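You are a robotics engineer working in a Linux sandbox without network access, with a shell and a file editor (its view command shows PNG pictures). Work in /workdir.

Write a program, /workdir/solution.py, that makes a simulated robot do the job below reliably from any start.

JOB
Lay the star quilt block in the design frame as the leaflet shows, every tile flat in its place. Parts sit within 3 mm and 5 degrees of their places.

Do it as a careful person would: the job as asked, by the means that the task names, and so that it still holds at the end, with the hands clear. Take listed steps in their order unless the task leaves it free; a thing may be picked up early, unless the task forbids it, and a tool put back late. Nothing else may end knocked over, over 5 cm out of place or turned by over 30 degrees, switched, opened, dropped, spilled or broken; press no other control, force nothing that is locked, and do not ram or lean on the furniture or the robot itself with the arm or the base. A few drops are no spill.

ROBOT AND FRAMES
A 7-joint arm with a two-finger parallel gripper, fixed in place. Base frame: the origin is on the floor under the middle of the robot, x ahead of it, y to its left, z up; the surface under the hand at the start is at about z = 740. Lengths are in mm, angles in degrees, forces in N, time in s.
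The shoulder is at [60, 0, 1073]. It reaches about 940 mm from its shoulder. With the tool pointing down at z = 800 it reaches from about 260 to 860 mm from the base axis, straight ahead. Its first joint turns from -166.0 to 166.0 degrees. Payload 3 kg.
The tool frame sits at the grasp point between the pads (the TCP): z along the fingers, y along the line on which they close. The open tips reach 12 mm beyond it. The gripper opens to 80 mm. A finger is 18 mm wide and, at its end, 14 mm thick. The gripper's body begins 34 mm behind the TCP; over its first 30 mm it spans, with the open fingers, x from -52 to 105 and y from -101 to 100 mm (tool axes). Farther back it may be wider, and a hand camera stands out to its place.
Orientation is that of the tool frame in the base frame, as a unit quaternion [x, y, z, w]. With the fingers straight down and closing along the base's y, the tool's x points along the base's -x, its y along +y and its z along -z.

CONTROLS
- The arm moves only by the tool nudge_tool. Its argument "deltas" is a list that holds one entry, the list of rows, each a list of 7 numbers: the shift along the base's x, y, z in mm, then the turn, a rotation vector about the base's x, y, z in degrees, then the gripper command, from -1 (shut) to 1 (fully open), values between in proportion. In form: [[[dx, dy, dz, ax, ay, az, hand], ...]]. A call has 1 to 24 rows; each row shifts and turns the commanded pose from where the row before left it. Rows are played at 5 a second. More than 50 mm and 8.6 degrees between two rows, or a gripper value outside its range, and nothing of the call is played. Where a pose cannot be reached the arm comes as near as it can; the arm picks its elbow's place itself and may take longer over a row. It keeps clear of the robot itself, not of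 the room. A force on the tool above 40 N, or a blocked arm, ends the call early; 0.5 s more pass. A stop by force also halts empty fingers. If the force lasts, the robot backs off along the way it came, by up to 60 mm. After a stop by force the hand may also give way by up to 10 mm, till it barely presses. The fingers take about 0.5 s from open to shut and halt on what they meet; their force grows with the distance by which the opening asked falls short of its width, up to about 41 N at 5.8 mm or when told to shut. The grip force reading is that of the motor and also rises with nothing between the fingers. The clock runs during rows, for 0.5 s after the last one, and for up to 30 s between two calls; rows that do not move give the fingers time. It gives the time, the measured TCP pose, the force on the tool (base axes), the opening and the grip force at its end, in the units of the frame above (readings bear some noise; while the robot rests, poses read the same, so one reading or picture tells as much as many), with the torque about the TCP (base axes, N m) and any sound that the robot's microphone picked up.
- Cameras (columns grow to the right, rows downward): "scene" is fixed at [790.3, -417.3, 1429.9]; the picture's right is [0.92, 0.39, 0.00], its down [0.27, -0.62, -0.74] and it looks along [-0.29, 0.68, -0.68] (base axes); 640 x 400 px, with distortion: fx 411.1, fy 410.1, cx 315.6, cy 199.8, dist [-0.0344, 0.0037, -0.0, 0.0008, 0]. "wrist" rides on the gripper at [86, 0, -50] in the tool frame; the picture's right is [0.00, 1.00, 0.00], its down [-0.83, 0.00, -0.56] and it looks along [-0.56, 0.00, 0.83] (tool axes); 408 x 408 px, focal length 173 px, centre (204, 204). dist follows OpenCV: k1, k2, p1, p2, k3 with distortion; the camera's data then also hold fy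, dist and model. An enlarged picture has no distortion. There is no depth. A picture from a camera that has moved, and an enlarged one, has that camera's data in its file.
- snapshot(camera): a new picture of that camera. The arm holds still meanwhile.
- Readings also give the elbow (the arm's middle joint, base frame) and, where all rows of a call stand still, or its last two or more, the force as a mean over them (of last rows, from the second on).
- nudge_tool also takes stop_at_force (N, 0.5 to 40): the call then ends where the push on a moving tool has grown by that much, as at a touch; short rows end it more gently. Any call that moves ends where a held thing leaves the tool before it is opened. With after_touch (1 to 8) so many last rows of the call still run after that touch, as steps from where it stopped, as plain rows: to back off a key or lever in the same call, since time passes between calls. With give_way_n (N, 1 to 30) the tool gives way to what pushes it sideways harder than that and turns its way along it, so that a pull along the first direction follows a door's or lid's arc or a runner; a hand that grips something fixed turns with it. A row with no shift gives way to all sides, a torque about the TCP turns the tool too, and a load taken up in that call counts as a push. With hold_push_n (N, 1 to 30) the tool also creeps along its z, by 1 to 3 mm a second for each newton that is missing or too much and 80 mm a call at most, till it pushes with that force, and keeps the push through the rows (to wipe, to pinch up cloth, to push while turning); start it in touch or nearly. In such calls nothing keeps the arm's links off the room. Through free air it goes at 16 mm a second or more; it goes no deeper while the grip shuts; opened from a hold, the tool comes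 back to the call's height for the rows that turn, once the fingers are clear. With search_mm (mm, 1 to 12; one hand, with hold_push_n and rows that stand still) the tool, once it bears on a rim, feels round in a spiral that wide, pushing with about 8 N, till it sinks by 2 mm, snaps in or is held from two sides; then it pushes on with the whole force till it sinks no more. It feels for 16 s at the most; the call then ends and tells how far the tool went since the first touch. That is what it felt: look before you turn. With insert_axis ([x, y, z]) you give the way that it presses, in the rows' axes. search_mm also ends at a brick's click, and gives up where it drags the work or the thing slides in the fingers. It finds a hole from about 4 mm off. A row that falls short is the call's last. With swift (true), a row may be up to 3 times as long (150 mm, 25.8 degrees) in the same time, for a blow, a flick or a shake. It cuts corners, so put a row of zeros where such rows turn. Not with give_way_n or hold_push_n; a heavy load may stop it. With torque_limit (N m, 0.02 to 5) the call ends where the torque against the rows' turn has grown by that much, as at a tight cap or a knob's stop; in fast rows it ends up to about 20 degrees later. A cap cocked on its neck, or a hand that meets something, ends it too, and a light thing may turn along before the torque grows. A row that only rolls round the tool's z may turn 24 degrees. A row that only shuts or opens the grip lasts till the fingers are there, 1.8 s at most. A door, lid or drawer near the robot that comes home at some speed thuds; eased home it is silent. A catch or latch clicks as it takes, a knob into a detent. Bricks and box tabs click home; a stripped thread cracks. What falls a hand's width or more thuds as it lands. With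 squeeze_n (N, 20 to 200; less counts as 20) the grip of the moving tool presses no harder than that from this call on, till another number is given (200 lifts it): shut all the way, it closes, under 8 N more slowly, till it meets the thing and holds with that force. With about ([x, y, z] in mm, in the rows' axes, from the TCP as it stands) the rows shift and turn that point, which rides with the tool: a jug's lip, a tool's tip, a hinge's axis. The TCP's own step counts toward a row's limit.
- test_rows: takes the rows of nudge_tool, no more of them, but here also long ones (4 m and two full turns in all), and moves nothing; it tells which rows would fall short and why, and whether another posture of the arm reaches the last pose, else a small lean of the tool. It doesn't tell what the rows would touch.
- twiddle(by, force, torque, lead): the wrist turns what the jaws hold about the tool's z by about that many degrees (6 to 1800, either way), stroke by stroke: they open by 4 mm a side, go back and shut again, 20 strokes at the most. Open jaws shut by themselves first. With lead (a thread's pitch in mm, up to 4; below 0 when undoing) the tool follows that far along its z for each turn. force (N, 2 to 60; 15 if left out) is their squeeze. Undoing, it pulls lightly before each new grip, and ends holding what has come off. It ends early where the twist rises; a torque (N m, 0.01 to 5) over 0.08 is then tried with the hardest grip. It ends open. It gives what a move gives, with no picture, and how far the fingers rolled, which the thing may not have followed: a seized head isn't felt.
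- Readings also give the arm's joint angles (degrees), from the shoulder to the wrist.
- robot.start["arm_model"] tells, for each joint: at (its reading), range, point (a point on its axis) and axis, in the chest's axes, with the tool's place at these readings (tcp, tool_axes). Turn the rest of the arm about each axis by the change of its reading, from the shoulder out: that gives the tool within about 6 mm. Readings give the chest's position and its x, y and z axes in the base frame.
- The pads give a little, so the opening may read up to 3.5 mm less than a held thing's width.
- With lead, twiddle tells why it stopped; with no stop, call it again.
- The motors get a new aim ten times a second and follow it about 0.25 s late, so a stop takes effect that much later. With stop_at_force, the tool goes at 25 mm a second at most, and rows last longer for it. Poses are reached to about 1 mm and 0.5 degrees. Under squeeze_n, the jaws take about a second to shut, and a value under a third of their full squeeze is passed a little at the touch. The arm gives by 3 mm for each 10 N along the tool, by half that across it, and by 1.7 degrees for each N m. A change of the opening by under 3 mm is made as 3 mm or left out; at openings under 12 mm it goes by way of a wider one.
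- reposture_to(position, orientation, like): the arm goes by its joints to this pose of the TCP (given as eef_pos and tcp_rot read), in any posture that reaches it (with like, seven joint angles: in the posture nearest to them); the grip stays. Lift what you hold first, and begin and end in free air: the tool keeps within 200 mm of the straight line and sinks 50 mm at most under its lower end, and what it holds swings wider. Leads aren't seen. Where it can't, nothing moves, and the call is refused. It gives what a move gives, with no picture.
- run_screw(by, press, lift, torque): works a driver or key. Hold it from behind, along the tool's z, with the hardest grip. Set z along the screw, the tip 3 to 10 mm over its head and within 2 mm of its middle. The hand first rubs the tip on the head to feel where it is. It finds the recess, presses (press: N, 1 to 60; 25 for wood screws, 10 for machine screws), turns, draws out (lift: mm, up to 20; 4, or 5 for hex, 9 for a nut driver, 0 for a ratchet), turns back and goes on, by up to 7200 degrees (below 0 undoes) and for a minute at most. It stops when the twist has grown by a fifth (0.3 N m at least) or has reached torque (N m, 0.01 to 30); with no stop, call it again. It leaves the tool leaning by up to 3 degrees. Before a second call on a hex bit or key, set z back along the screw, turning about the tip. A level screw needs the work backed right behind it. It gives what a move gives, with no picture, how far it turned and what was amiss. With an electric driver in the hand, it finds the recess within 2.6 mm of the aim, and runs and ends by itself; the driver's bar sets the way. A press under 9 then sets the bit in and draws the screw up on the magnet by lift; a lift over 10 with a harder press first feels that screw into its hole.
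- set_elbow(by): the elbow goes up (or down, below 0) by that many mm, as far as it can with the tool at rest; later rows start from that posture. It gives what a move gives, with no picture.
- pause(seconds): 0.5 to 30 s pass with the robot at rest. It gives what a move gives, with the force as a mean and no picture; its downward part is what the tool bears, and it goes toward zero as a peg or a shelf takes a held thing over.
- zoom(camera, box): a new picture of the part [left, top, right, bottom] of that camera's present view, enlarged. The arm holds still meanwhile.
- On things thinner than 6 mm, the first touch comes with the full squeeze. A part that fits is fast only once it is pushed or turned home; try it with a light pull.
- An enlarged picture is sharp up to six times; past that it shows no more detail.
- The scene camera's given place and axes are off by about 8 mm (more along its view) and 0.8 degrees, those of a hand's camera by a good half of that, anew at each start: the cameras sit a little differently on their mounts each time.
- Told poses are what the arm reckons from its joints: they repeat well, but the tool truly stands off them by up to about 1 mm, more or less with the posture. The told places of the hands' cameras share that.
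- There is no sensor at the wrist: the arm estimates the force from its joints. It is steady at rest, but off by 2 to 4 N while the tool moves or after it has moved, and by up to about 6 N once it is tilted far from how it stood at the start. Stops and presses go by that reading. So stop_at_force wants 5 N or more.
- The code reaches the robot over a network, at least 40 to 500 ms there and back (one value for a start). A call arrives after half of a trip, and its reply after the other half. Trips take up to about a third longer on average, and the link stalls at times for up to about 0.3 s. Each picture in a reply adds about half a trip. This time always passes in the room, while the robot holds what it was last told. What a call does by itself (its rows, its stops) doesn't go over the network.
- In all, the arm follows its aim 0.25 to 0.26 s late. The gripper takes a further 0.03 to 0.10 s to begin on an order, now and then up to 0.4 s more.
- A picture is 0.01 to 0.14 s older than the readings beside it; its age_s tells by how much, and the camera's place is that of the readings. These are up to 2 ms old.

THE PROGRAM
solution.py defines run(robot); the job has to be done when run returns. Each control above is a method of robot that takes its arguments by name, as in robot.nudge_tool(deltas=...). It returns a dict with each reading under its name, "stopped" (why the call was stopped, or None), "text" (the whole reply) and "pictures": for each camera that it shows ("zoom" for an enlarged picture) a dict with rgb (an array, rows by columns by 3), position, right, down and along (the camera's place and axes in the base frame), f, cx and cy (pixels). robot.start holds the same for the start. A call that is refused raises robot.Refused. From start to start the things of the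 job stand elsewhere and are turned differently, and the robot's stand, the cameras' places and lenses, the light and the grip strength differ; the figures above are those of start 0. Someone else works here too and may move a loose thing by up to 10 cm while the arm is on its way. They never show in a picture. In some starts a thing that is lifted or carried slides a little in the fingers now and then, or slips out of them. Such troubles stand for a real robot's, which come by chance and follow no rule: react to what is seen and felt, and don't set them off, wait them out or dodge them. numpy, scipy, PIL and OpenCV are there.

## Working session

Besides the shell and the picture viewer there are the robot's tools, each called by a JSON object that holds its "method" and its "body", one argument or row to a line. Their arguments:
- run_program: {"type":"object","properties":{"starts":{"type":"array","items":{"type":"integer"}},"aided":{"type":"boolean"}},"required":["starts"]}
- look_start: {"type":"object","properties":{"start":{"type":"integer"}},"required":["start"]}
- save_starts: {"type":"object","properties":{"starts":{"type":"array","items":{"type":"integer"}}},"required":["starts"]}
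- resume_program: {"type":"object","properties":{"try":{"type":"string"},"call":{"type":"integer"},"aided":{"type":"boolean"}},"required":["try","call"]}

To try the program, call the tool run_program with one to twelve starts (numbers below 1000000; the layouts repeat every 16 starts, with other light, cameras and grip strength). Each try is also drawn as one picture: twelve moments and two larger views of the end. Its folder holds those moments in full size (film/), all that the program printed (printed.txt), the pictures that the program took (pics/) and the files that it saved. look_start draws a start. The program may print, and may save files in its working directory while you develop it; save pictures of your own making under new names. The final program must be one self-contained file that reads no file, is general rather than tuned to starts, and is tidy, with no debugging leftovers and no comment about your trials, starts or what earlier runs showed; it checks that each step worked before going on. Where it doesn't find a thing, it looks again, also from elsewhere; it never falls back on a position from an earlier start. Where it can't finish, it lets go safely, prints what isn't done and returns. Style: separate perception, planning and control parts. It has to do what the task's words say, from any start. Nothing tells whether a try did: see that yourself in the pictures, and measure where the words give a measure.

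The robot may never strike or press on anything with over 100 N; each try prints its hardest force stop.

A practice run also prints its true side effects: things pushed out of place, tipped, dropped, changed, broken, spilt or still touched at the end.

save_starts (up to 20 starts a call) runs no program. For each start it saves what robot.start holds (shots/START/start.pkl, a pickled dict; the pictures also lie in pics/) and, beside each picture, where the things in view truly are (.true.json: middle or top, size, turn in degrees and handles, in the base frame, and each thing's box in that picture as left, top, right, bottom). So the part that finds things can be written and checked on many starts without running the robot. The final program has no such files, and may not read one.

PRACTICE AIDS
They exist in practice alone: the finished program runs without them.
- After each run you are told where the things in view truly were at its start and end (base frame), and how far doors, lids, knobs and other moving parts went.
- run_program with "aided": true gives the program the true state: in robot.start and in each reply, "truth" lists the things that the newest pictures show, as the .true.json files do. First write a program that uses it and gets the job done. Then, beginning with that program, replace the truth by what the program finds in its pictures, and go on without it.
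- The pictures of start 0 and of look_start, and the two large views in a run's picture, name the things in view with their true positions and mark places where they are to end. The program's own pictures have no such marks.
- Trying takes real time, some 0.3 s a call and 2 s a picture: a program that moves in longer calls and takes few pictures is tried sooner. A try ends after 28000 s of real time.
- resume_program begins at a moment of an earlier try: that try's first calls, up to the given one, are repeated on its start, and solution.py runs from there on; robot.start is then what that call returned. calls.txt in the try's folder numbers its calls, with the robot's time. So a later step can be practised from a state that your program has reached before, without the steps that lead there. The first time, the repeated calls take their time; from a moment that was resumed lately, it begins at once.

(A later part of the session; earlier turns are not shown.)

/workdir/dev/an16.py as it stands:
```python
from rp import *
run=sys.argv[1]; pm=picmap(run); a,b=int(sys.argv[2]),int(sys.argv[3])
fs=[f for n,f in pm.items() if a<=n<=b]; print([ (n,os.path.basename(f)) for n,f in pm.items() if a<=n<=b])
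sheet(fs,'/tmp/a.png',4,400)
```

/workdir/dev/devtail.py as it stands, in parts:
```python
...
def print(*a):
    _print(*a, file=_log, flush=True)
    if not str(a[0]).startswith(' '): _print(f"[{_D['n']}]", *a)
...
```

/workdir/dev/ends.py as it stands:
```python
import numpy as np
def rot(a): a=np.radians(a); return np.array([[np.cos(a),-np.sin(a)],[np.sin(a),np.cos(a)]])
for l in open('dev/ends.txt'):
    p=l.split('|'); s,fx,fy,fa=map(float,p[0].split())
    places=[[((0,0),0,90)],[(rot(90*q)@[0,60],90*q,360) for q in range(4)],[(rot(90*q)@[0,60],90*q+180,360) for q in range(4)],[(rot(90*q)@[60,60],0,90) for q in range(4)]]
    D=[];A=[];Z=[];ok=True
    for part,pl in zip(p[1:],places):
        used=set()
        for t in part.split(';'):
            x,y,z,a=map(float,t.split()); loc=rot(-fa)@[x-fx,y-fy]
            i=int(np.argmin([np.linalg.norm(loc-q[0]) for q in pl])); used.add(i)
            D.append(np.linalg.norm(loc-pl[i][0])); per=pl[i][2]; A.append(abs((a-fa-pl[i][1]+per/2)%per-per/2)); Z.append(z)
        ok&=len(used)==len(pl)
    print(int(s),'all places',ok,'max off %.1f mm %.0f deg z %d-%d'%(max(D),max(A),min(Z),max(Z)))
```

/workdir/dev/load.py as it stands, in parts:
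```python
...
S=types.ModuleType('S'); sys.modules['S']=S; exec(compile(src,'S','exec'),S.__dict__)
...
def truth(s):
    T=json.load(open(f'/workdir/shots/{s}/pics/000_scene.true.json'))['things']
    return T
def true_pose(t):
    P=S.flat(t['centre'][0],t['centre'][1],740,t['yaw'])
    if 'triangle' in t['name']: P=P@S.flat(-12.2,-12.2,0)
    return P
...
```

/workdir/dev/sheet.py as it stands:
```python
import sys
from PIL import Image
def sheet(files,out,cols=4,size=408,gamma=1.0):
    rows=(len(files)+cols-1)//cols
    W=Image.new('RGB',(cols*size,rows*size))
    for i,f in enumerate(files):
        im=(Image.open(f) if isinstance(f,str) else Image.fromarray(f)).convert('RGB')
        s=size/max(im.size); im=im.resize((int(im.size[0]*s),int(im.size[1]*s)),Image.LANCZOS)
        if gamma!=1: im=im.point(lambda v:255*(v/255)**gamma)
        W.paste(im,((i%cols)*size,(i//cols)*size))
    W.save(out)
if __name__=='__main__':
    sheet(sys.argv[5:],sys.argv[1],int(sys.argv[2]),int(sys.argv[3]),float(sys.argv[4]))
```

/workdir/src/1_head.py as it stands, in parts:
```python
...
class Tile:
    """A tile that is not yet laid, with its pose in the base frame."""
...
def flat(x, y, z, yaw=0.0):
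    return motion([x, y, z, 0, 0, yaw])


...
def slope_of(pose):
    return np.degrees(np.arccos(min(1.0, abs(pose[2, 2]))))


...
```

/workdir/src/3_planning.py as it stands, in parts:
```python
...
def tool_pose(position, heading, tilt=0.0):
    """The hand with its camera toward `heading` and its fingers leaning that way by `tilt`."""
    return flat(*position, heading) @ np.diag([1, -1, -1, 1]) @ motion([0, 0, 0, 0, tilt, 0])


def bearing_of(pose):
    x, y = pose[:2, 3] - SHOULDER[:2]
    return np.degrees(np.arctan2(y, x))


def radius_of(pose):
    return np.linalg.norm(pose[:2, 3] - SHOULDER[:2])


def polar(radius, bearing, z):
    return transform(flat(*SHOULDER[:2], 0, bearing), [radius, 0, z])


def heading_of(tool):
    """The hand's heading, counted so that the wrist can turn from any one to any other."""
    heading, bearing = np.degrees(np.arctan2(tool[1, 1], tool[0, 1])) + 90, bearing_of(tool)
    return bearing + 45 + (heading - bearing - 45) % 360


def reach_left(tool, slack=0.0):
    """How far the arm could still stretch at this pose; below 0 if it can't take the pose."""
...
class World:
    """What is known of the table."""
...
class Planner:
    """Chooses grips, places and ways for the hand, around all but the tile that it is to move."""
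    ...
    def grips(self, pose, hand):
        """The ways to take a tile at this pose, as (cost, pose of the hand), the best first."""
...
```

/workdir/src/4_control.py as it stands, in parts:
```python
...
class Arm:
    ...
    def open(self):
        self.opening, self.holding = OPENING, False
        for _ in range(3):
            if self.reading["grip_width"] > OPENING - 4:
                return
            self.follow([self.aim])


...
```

```bash
cd /workdir && cat >> dev/ends.txt <<'E'
312 458 552 -44 | 459 552 760 -44 | 415 593 761 46;499 595 760 -44;502 511 761 -134;418 509 761 136 | 500 595 761 136;415 594 761 -134;502 509 761 46;417 507 761 -44 | 461 467 761 -134;543 554 761 46;457 637 761 -43;373 551 761 46
313 527 456 -45 | 527 456 761 135 | 568 499 760 -45;484 497 761 45;569 413 761 -135;484 415 761 135 | 484 498 761 -135;569 413 761 45;484 414 760 -45;569 499 761 135 | 526 371 761 45;526 541 761 -135;612 457 761 45;441 456 761 -45
314 593 422 -63 | 592 422 760 -153 | 539 394 760 117;565 474 760 27;645 449 761 -63;619 368 760 -153 | 646 448 761 117;620 368 761 27;539 395 760 -63;565 474 761 -153 | 673 395 761 -153;566 341 761 -63;619 503 761 -63;511 448 761 -153
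315 456 389 -46 | 457 389 761 44 | 499 430 761 -46;498 346 760 -137;414 347 761 134;415 432 761 44 | 500 431 761 134;415 433 761 -136;414 347 761 -46;498 345 761 44 | 455 303 761 44;541 386 761 -46;372 390 761 -136;458 474 761 -136
316 604 275 -48 | 605 275 761 -138 | 649 315 761 -48;560 235 761 132;644 230 760 -138;564 319 761 42 | 564 321 761 -138;645 230 761 42;650 315 761 132;559 234 761 -48 | 600 189 761 42;519 279 761 -138;689 270 761 42;610 360 761 -138
317 398 432 -39 | 398 432 760 50 | 443 393 760 -129;352 469 760 51;360 385 760 140;435 478 760 -39 | 359 385 761 -39;351 469 761 -130;436 478 761 140;445 393 761 51 | 483 440 761 -129;390 516 761 140;313 424 761 141;405 347 761 141
318 593 527 -48 | 594 527 760 -138 | 553 571 760 42;549 487 761 132;638 567 761 -48;634 482 760 -138 | 639 568 761 132;548 488 760 -48;634 482 760 42;553 572 761 -138 | 509 532 761 132;679 522 761 -139;599 613 761 -48;589 442 761 -138
319 522 527 -46 | 522 526 760 -46 | 565 484 760 -136;565 569 761 -45;480 485 761 134;480 569 760 45 | 565 570 761 134;564 484 760 44;481 570 761 -136;479 485 761 -46 | 523 611 761 45;438 527 761 45;522 442 761 44;607 526 761 44
320 483 344 -35 | 483 344 760 -125 | 531 309 760 -125;434 377 760 55;516 393 761 -35;449 295 761 145 | 519 393 761 145;449 294 761 -35;531 309 760 55;435 378 761 -125 | 498 259 761 145;400 329 761 -35;468 427 761 145;567 358 761 -35
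321 546 484 -56 | 546 484 760 -56 | 595 518 761 -55;512 532 761 34;581 434 761 -145;497 450 760 125 | 596 518 761 124;496 450 760 -56;581 434 761 34;513 533 761 -145 | 531 401 761 34;463 499 761 124;630 468 761 35;562 567 761 -56
322 452 426 -53 | 452 427 760 127 | 488 378 760 -143;416 474 760 37;500 462 761 -53;404 391 760 127 | 417 474 761 -143;500 463 760 127;403 391 760 -54;487 378 761 37 | 464 511 761 -54;440 343 761 -143;536 414 761 -143;369 439 761 -143
323 453 437 -121 | 453 436 761 58 | 483 488 760 -32;421 385 760 148;401 468 760 58;503 405 760 -122 | 504 405 761 58;484 487 761 148;401 468 760 -122;420 385 760 -32 | 370 417 761 149;535 456 761 148;432 519 761 148;472 354 761 -121
E
python3 dev/ends.py | tail -12; cat > dev/seq.py <<'E'
import sys
for r in sys.argv[1:]:
    L=[l.split() for l in open(f'/workdir/runs/{r}/calls.txt')]
    print(r,''.join((' '+l[0]+':' if int(l[0])%10==0 else '')+l[3][0] for l in L))
E
python3 dev/seq.py 018_start316 018_start321 018_start312
```

```text
312 all places True max off 2.0 mm 1 deg z 760-761
313 all places True max off 1.5 mm 0 deg z 760-761
314 all places True max off 1.6 mm 0 deg z 760-761
315 all places True max off 1.5 mm 1 deg z 760-761
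316 all places True max off 1.6 mm 0 deg z 760-761
317 all places True max off 2.0 mm 1 deg z 760-761
318 all places True max off 2.0 mm 1 deg z 760-761
319 all places True max off 1.7 mm 1 deg z 760-761
320 all places True max off 1.6 mm 0 deg z 760-761
321 all places True max off 1.8 mm 1 deg z 760-761
322 all places True max off 1.6 mm 1 deg z 760-761
323 all places True max off 2.2 mm 1 deg z 760-761
018_start316 snsnsnsns 10:nsssnsnnns 20:znnsznsznn 30:nszsnsnnns 40:znnsznsznn 50:nszsnsnnns 60:znnsznsznn 70:nszsnsnnns 80:znnsznsznn 90:nszsnsnnns 100:znnsznsznn 110:nszsnsnnns 120:znnsznsznn 130:nszsnsnnns 140:znnsznsznn 150:nszsnsnsnn 160:nsznnnsnsn 170:snnnsznnsz 180:nsznnnszsn 190:snsnnnnnsn 200:snnnsznnsz 210:nsznnnszsn 220:nsnnnsznns 230:znsznnnszs 240:nsnnnsznns 250:znsznnnszs 260:nsnnnsznns 270:znsznnnszs 280:nsnnnsznns 290:znsznnnszn 300:szzzzzzzzz 310:zzzznn
018_start321 snsnsnsns 10:nsssnsnnns 20:znnsnsznsz 30:nsnnnsznns 40:znsznnnszs 50:nnsnnnsznn 60:sznsznnnsz 70:snsnnnsznn 80:sznsznnnsz 90:snsnnnsznn 100:sznsznsznn 110:nszsnsnnns 120:znnsznnnns 130:nsnnnsznns 140:znsznnnszs 150:nsnnnsznns 160:znsznnnszs 170:nsnnnsznns 180:znsznnnszs 190:nsnnnsznns 200:znsznnnszs 210:nsnnnsznns 220:znsznnnszs 230:nsnnnsznns 240:znsznnnszs 250:nsnnnsznns 260:znsnsznszn 270:nnszsnsnsn 280:nnsznnnsns 290:nnnsznnszn 300:sznsznnnsz 310:snsnnnsznn 320:sznsznnnsz 330:nszzzzzzzz 340:zzzzznn
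018_start312 snsnsnsns 10:nsssnsnnns 20:znnnsnszns 30:znsznnnszn 40:nnsznsznnn 50:szsnsnnnsz 60:nnsznsznnn 70:szsnsnnnsz 80:nnsznsznnn 90:szsnsnnnsz 100:nnsznsznnn 110:szsnsnnnsz 120:nnsznsznnn 130:szsnsnnnsz 140:nnsznsznnn 150:szsnsnnnsz 160:nnsznsznnn 170:szsnsnnnsz 180:nnsznsznnn 190:szsnnsnnns 200:znnsznsznn 210:nszsnsnnns 220:znnsznsznn 230:nszsnsnnns 240:znnsnsznsz 250:nsnnnsznns 260:znsznnnszs 270:nsnnnsznns 280:znsznnnszs 290:nsnnnsznns 300:znsznnnszn 310:szzzzzzzzz 320:zzzznn
```

```bash
cd /workdir/dev && python3 an16.py ../runs/018_start316 188 204 && cp /tmp/a.png /tmp/a316.png; python3 an16.py ../runs/018_start321 113 136 && cp /tmp/a.png /tmp/a321.png
```

```text
[(188, '211_scene.png'), (190, '213_wrist.png'), (192, '215_wrist.png'), (198, '222_scene.png'), (200, '224_wrist.png'), (204, '228_wrist.png')]
[(113, '130_scene.png'), (115, '132_wrist.png'), (119, '137_wrist.png'), (120, '138_zoom.png'), (123, '141_wrist.png'), (124, '142_zoom.png'), (129, '148_scene.png'), (131, '150_wrist.png'), (135, '155_wrist.png'), (136, '156_zoom.png')]
```

View /tmp/a316.png

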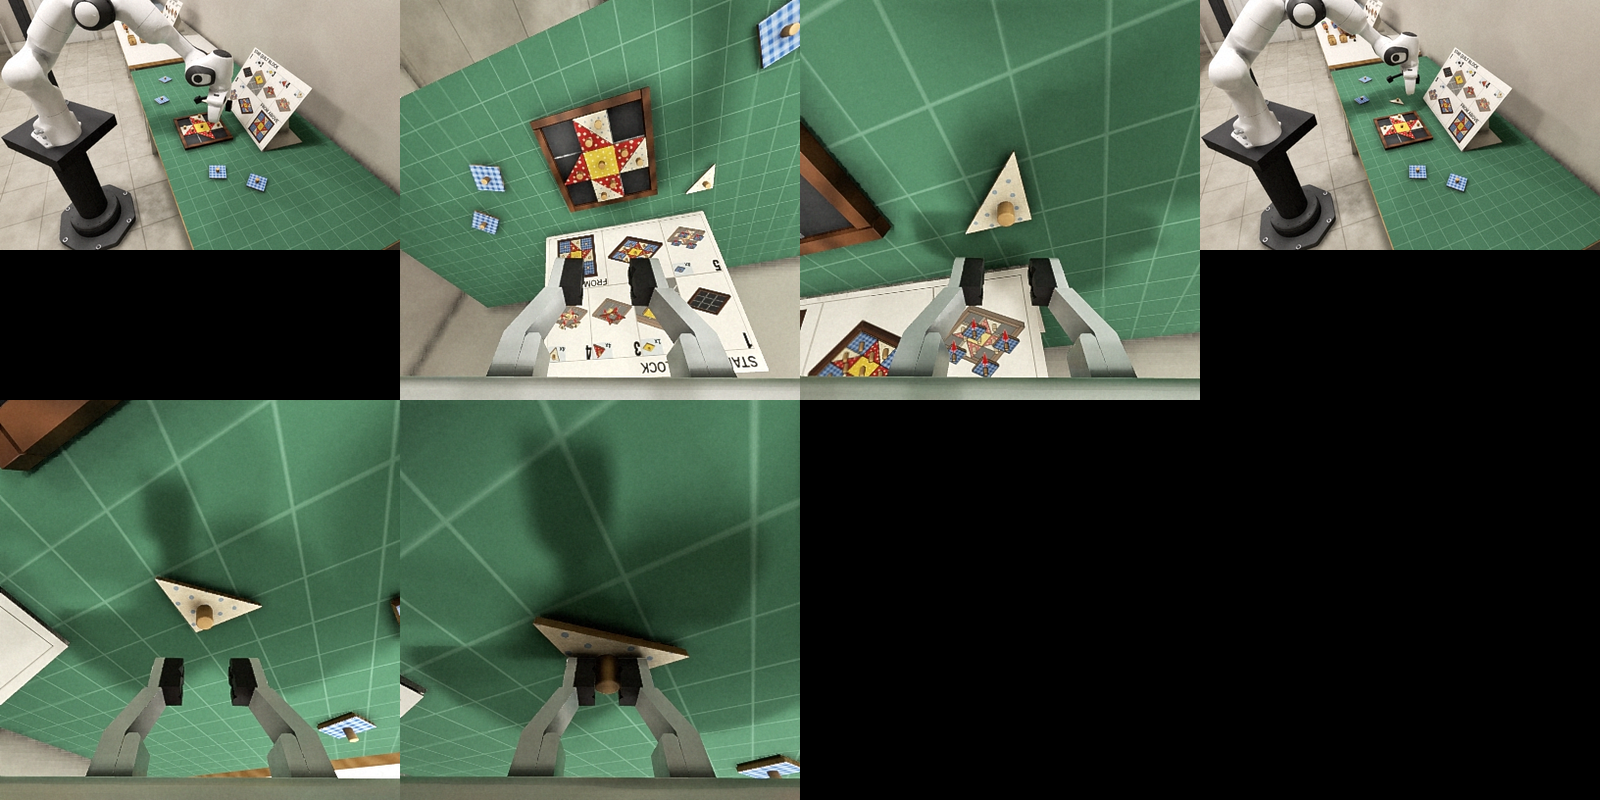

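View /tmp/a321.png

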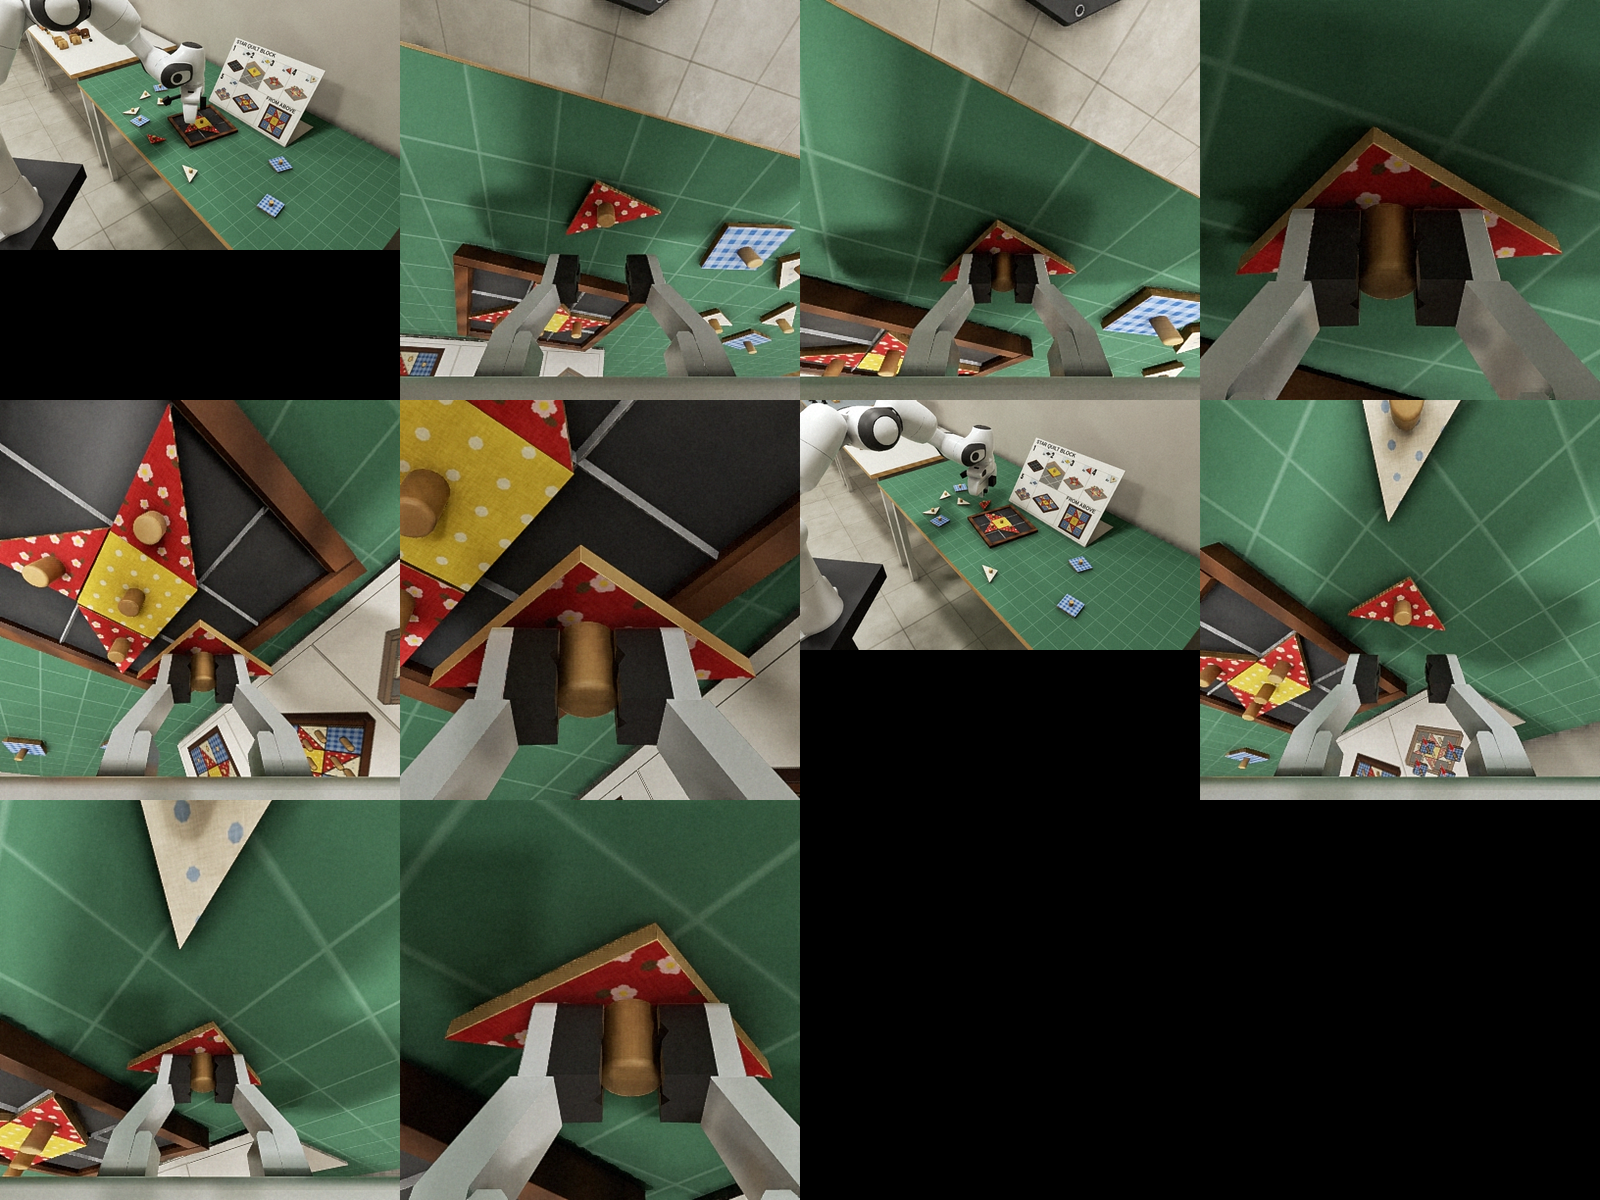

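```bash
cd /workdir && grep -h "MOVED" runs/*/printed.txt | cut -c1-120; cat dev/load.py; cat dev/t_plan.py
```

```text
[75] MOVED@75 from [510. 246.] [502.7  171.15 739.2   -0.01   0.21  19.08] 0.3s
[77] MOVED@77 from [503. 171.] [502.35 147.57 739.58  -0.33   0.24  15.59] 0.2s
[55] MOVED@55 from [644. 498.] [705.61 476.2  739.39  -0.48   0.19 -79.27] 0.6s
[15] MOVED@15 from [348. 290.] [365.18 233.93 740.11  -0.66   0.06  50.28] 0.4s
import sys,types,pickle,json,time,numpy as np,cv2,glob
from PIL import Image
from sheet import sheet
np.set_printoptions(precision=2,suppress=True,linewidth=170)
src=''.join(open(f).read() for f in sorted(glob.glob('/workdir/src/[0-9]_*.py')))
S=types.ModuleType('S'); sys.modules['S']=S; exec(compile(src,'S','exec'),S.__dict__)
def start(s): return pickle.load(open(f'/workdir/shots/{s}/start.pkl','rb'))
def truth(s):
    T=json.load(open(f'/workdir/shots/{s}/pics/000_scene.true.json'))['things']
    return T
def true_pose(t):
    P=S.flat(t['centre'][0],t['centre'][1],740,t['yaw'])
    if 'triangle' in t['name']: P=P@S.flat(-12.2,-12.2,0)
    return P
def draw(view,items,scale=1):
    im=np.clip(view.rgb*115,0,255).astype(np.uint8)
    im=cv2.resize(im,None,fx=scale,fy=scale,interpolation=cv2.INTER_CUBIC)
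    for pts,col in items:
        p=(view.project(pts)+.5)*scale-.5
        cv2.polylines(im,[np.clip(p*16,-1e6,1e6).astype(np.int32)],True,col,1,cv2.LINE_AA,4)
    return im
def tile_line(kind,pose): return S.transform(pose,S.at_height(kind.outline,S.PLATE))
def frame_line(pose): return S.transform(pose,S.at_height(S.SQUARE/29.7*105,16))
def leaf_line(pose): return S.transform(S.leaflet_face(pose),[[-210,0,0],[210,0,0],[210,297,0],[-210,297,0]])
from load import *
for s in range(16):
    d=start(s); T=truth(s); w=S.World(); w.frame=true_pose(T[0]); w.slots=S.star_slots(False)
    tool=S.make_pose(d['eef_pos'],S.Rotation.from_quat(d['tcp_rot']).as_matrix()); pic=d['pictures']['scene']
    v=S.View(pic,np.eye(4),S.white_balance(pic['rgb']),tool,S.arm_solids(tool,d['elbow']))
    F=S.find_frame(v); v.correction,_=S.calibrate([v],[F],w.frame,S.SCENE_DOUBT)
    L=S.find_leaflet(v,w.frame)[0]; r=S.read_diagram(v,L); w.leaflet=L@S.flat(r[1][0] if r else 0,0,0)
    w.bare|=v.shows_mat(S.SPOTS,50)>.95
    det=[(k,P) for k in S.STEPS for P in S.find_tiles(v,k,v.mat_bounds(40),solids=[S.leaflet_solid(w.leaflet)])]
    w.tiles=[S.Tile([k for k in S.STEPS if t['name'].startswith(k.name)][0],true_pose(t)) for t in T if 'tile' in t['name']]
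    fp=[(k.name,P[:2,3]) for k,P in det if min(S.apart(P,t.pose) for t in w.tiles if t.kind is k)>20]
    out=[]; hand=S.shifted(S.grip_pose(w.frame,S.bearing_of(w.frame)+180,0),z=44); t0=time.time()
    for k in S.STEPS:
        for tile in sorted([t for t in w.tiles if t.kind is k],key=lambda t:-S.radius_of(t.pose)):
            for _ in range(3):
                p=S.Planner(w,tile); m=p.plan(hand)
                if m is None: out.append(k.name[0]+'NONE'); break
                g=w.goal(m); tool=g@S.inverse(tile.pose)@m.grip
                a,b=p.raised(m.grip,tile.pose),p.raised(tool,g)
                R=p.route(hand,a,True)+p.route(a,b); hand=b
                bad=min(min(p.room(q),S.reach_left(q,8)) for q in R)
                out.append(f"{k.name[0]}{S.slope_of(m.grip):.0f}{'>' if m.slot is None else ''}/{p.strain(m.grip)+p.strain(tool):.0f}/{len(R)}"+(f'BAD{bad:.0f}' if bad<0 else ''))
                if m.slot: m.slot.filled=True; w.tiles.remove(tile); break
                tile.pose=g
    print(s,r and r[0],len(det),fp,w.bare.sum(),*out,f'{time.time()-t0:.0f}s')
```

```bash
cd /workdir/dev && cat > t_reach.py <<'E'
from load import *
w=S.World(); tile=S.Tile(S.BLUE,None)
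for r in range(860,960,5):
    P=S.flat(*S.polar(r,20,740),10); tile.pose=P; w.tiles=[tile]
    p=S.Planner(w,tile); g=p.grips(P,S.tool_pose(S.polar(600,20,900),200))
    print(r,len(g),[(round(S.slope_of(t)),round(S.reach_left(t),1),round(S.heading_of(t)-S.bearing_of(t))) for _,t in g[:2]])
    if not g: break
R=[]
for s in range(16):
    T=truth(s); rr=sorted([S.radius_of(true_pose(t)) for t in T if 'tile' in t['name']]); R+=rr
    print(s,np.round(rr[-4:]), 'dist from shoulder',round(np.hypot(rr[-1],1073-751)))
R=np.array(R); rng=np.random.default_rng(0)
for lim in (890,900,910,920,930,940):
    d=rng.uniform(50,100,(len(R),2000)); a=rng.uniform(0,2*np.pi,d.shape)
    print(lim,(np.hypot(R[:,None]+d*np.cos(a),d*np.sin(a))>lim).mean())
E
python3 t_reach.py
```

```text
860 34 [(24, np.float64(9.8), 360), (24, np.float64(8.8), 350)]
865 32 [(28, np.float64(12.0), 350), (28, np.float64(13.1), 360)]
870 26 [(32, np.float64(14.1), 350), (32, np.float64(15.1), 360)]
875 23 [(32, np.float64(10.3), 360), (32, np.float64(9.2), 350)]
880 17 [(35, np.float64(9.8), 360), (38, np.float64(12.4), 350)]
885 12 [(38, np.float64(8.6), 360), (41, np.float64(11.4), 360)]
890 7 [(41, np.float64(6.6), 360), (41, np.float64(5.8), 350)]
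895 1 [(41, np.float64(1.8), 360)]
900 0 []
0 [625. 666. 680. 773.] dist from shoulder 838
1 [738. 804. 828. 829.] dist from shoulder 889
2 [734. 754. 771. 812.] dist from shoulder 874
3 [690. 757. 764. 787.] dist from shoulder 851
4 [809. 826. 827. 837.] dist from shoulder 897
5 [773. 802. 838. 866.] dist from shoulder 923
6 [782. 831. 884. 889.] dist from shoulder 946
7 [778. 799. 832. 870.] dist from shoulder 928
8 [772. 781. 813. 858.] dist from shoulder 916
9 [750. 783. 785. 789.] dist from shoulder 852
10 [749. 805. 831. 872.] dist from shoulder 929
11 [683. 727. 728. 739.] dist from shoulder 806
12 [760. 780. 811. 840.] dist from shoulder 900
13 [621. 686. 709. 716.] dist from shoulder 785
14 [771. 795. 803. 877.] dist from shoulder 934
15 [776. 816. 825. 853.] dist from shoulder 912
890 0.029130434782608697
900 0.021589371980676328
910 0.016166666666666666
920 0.011507246376811595
930 0.007541062801932367
940 0.004929951690821256
```

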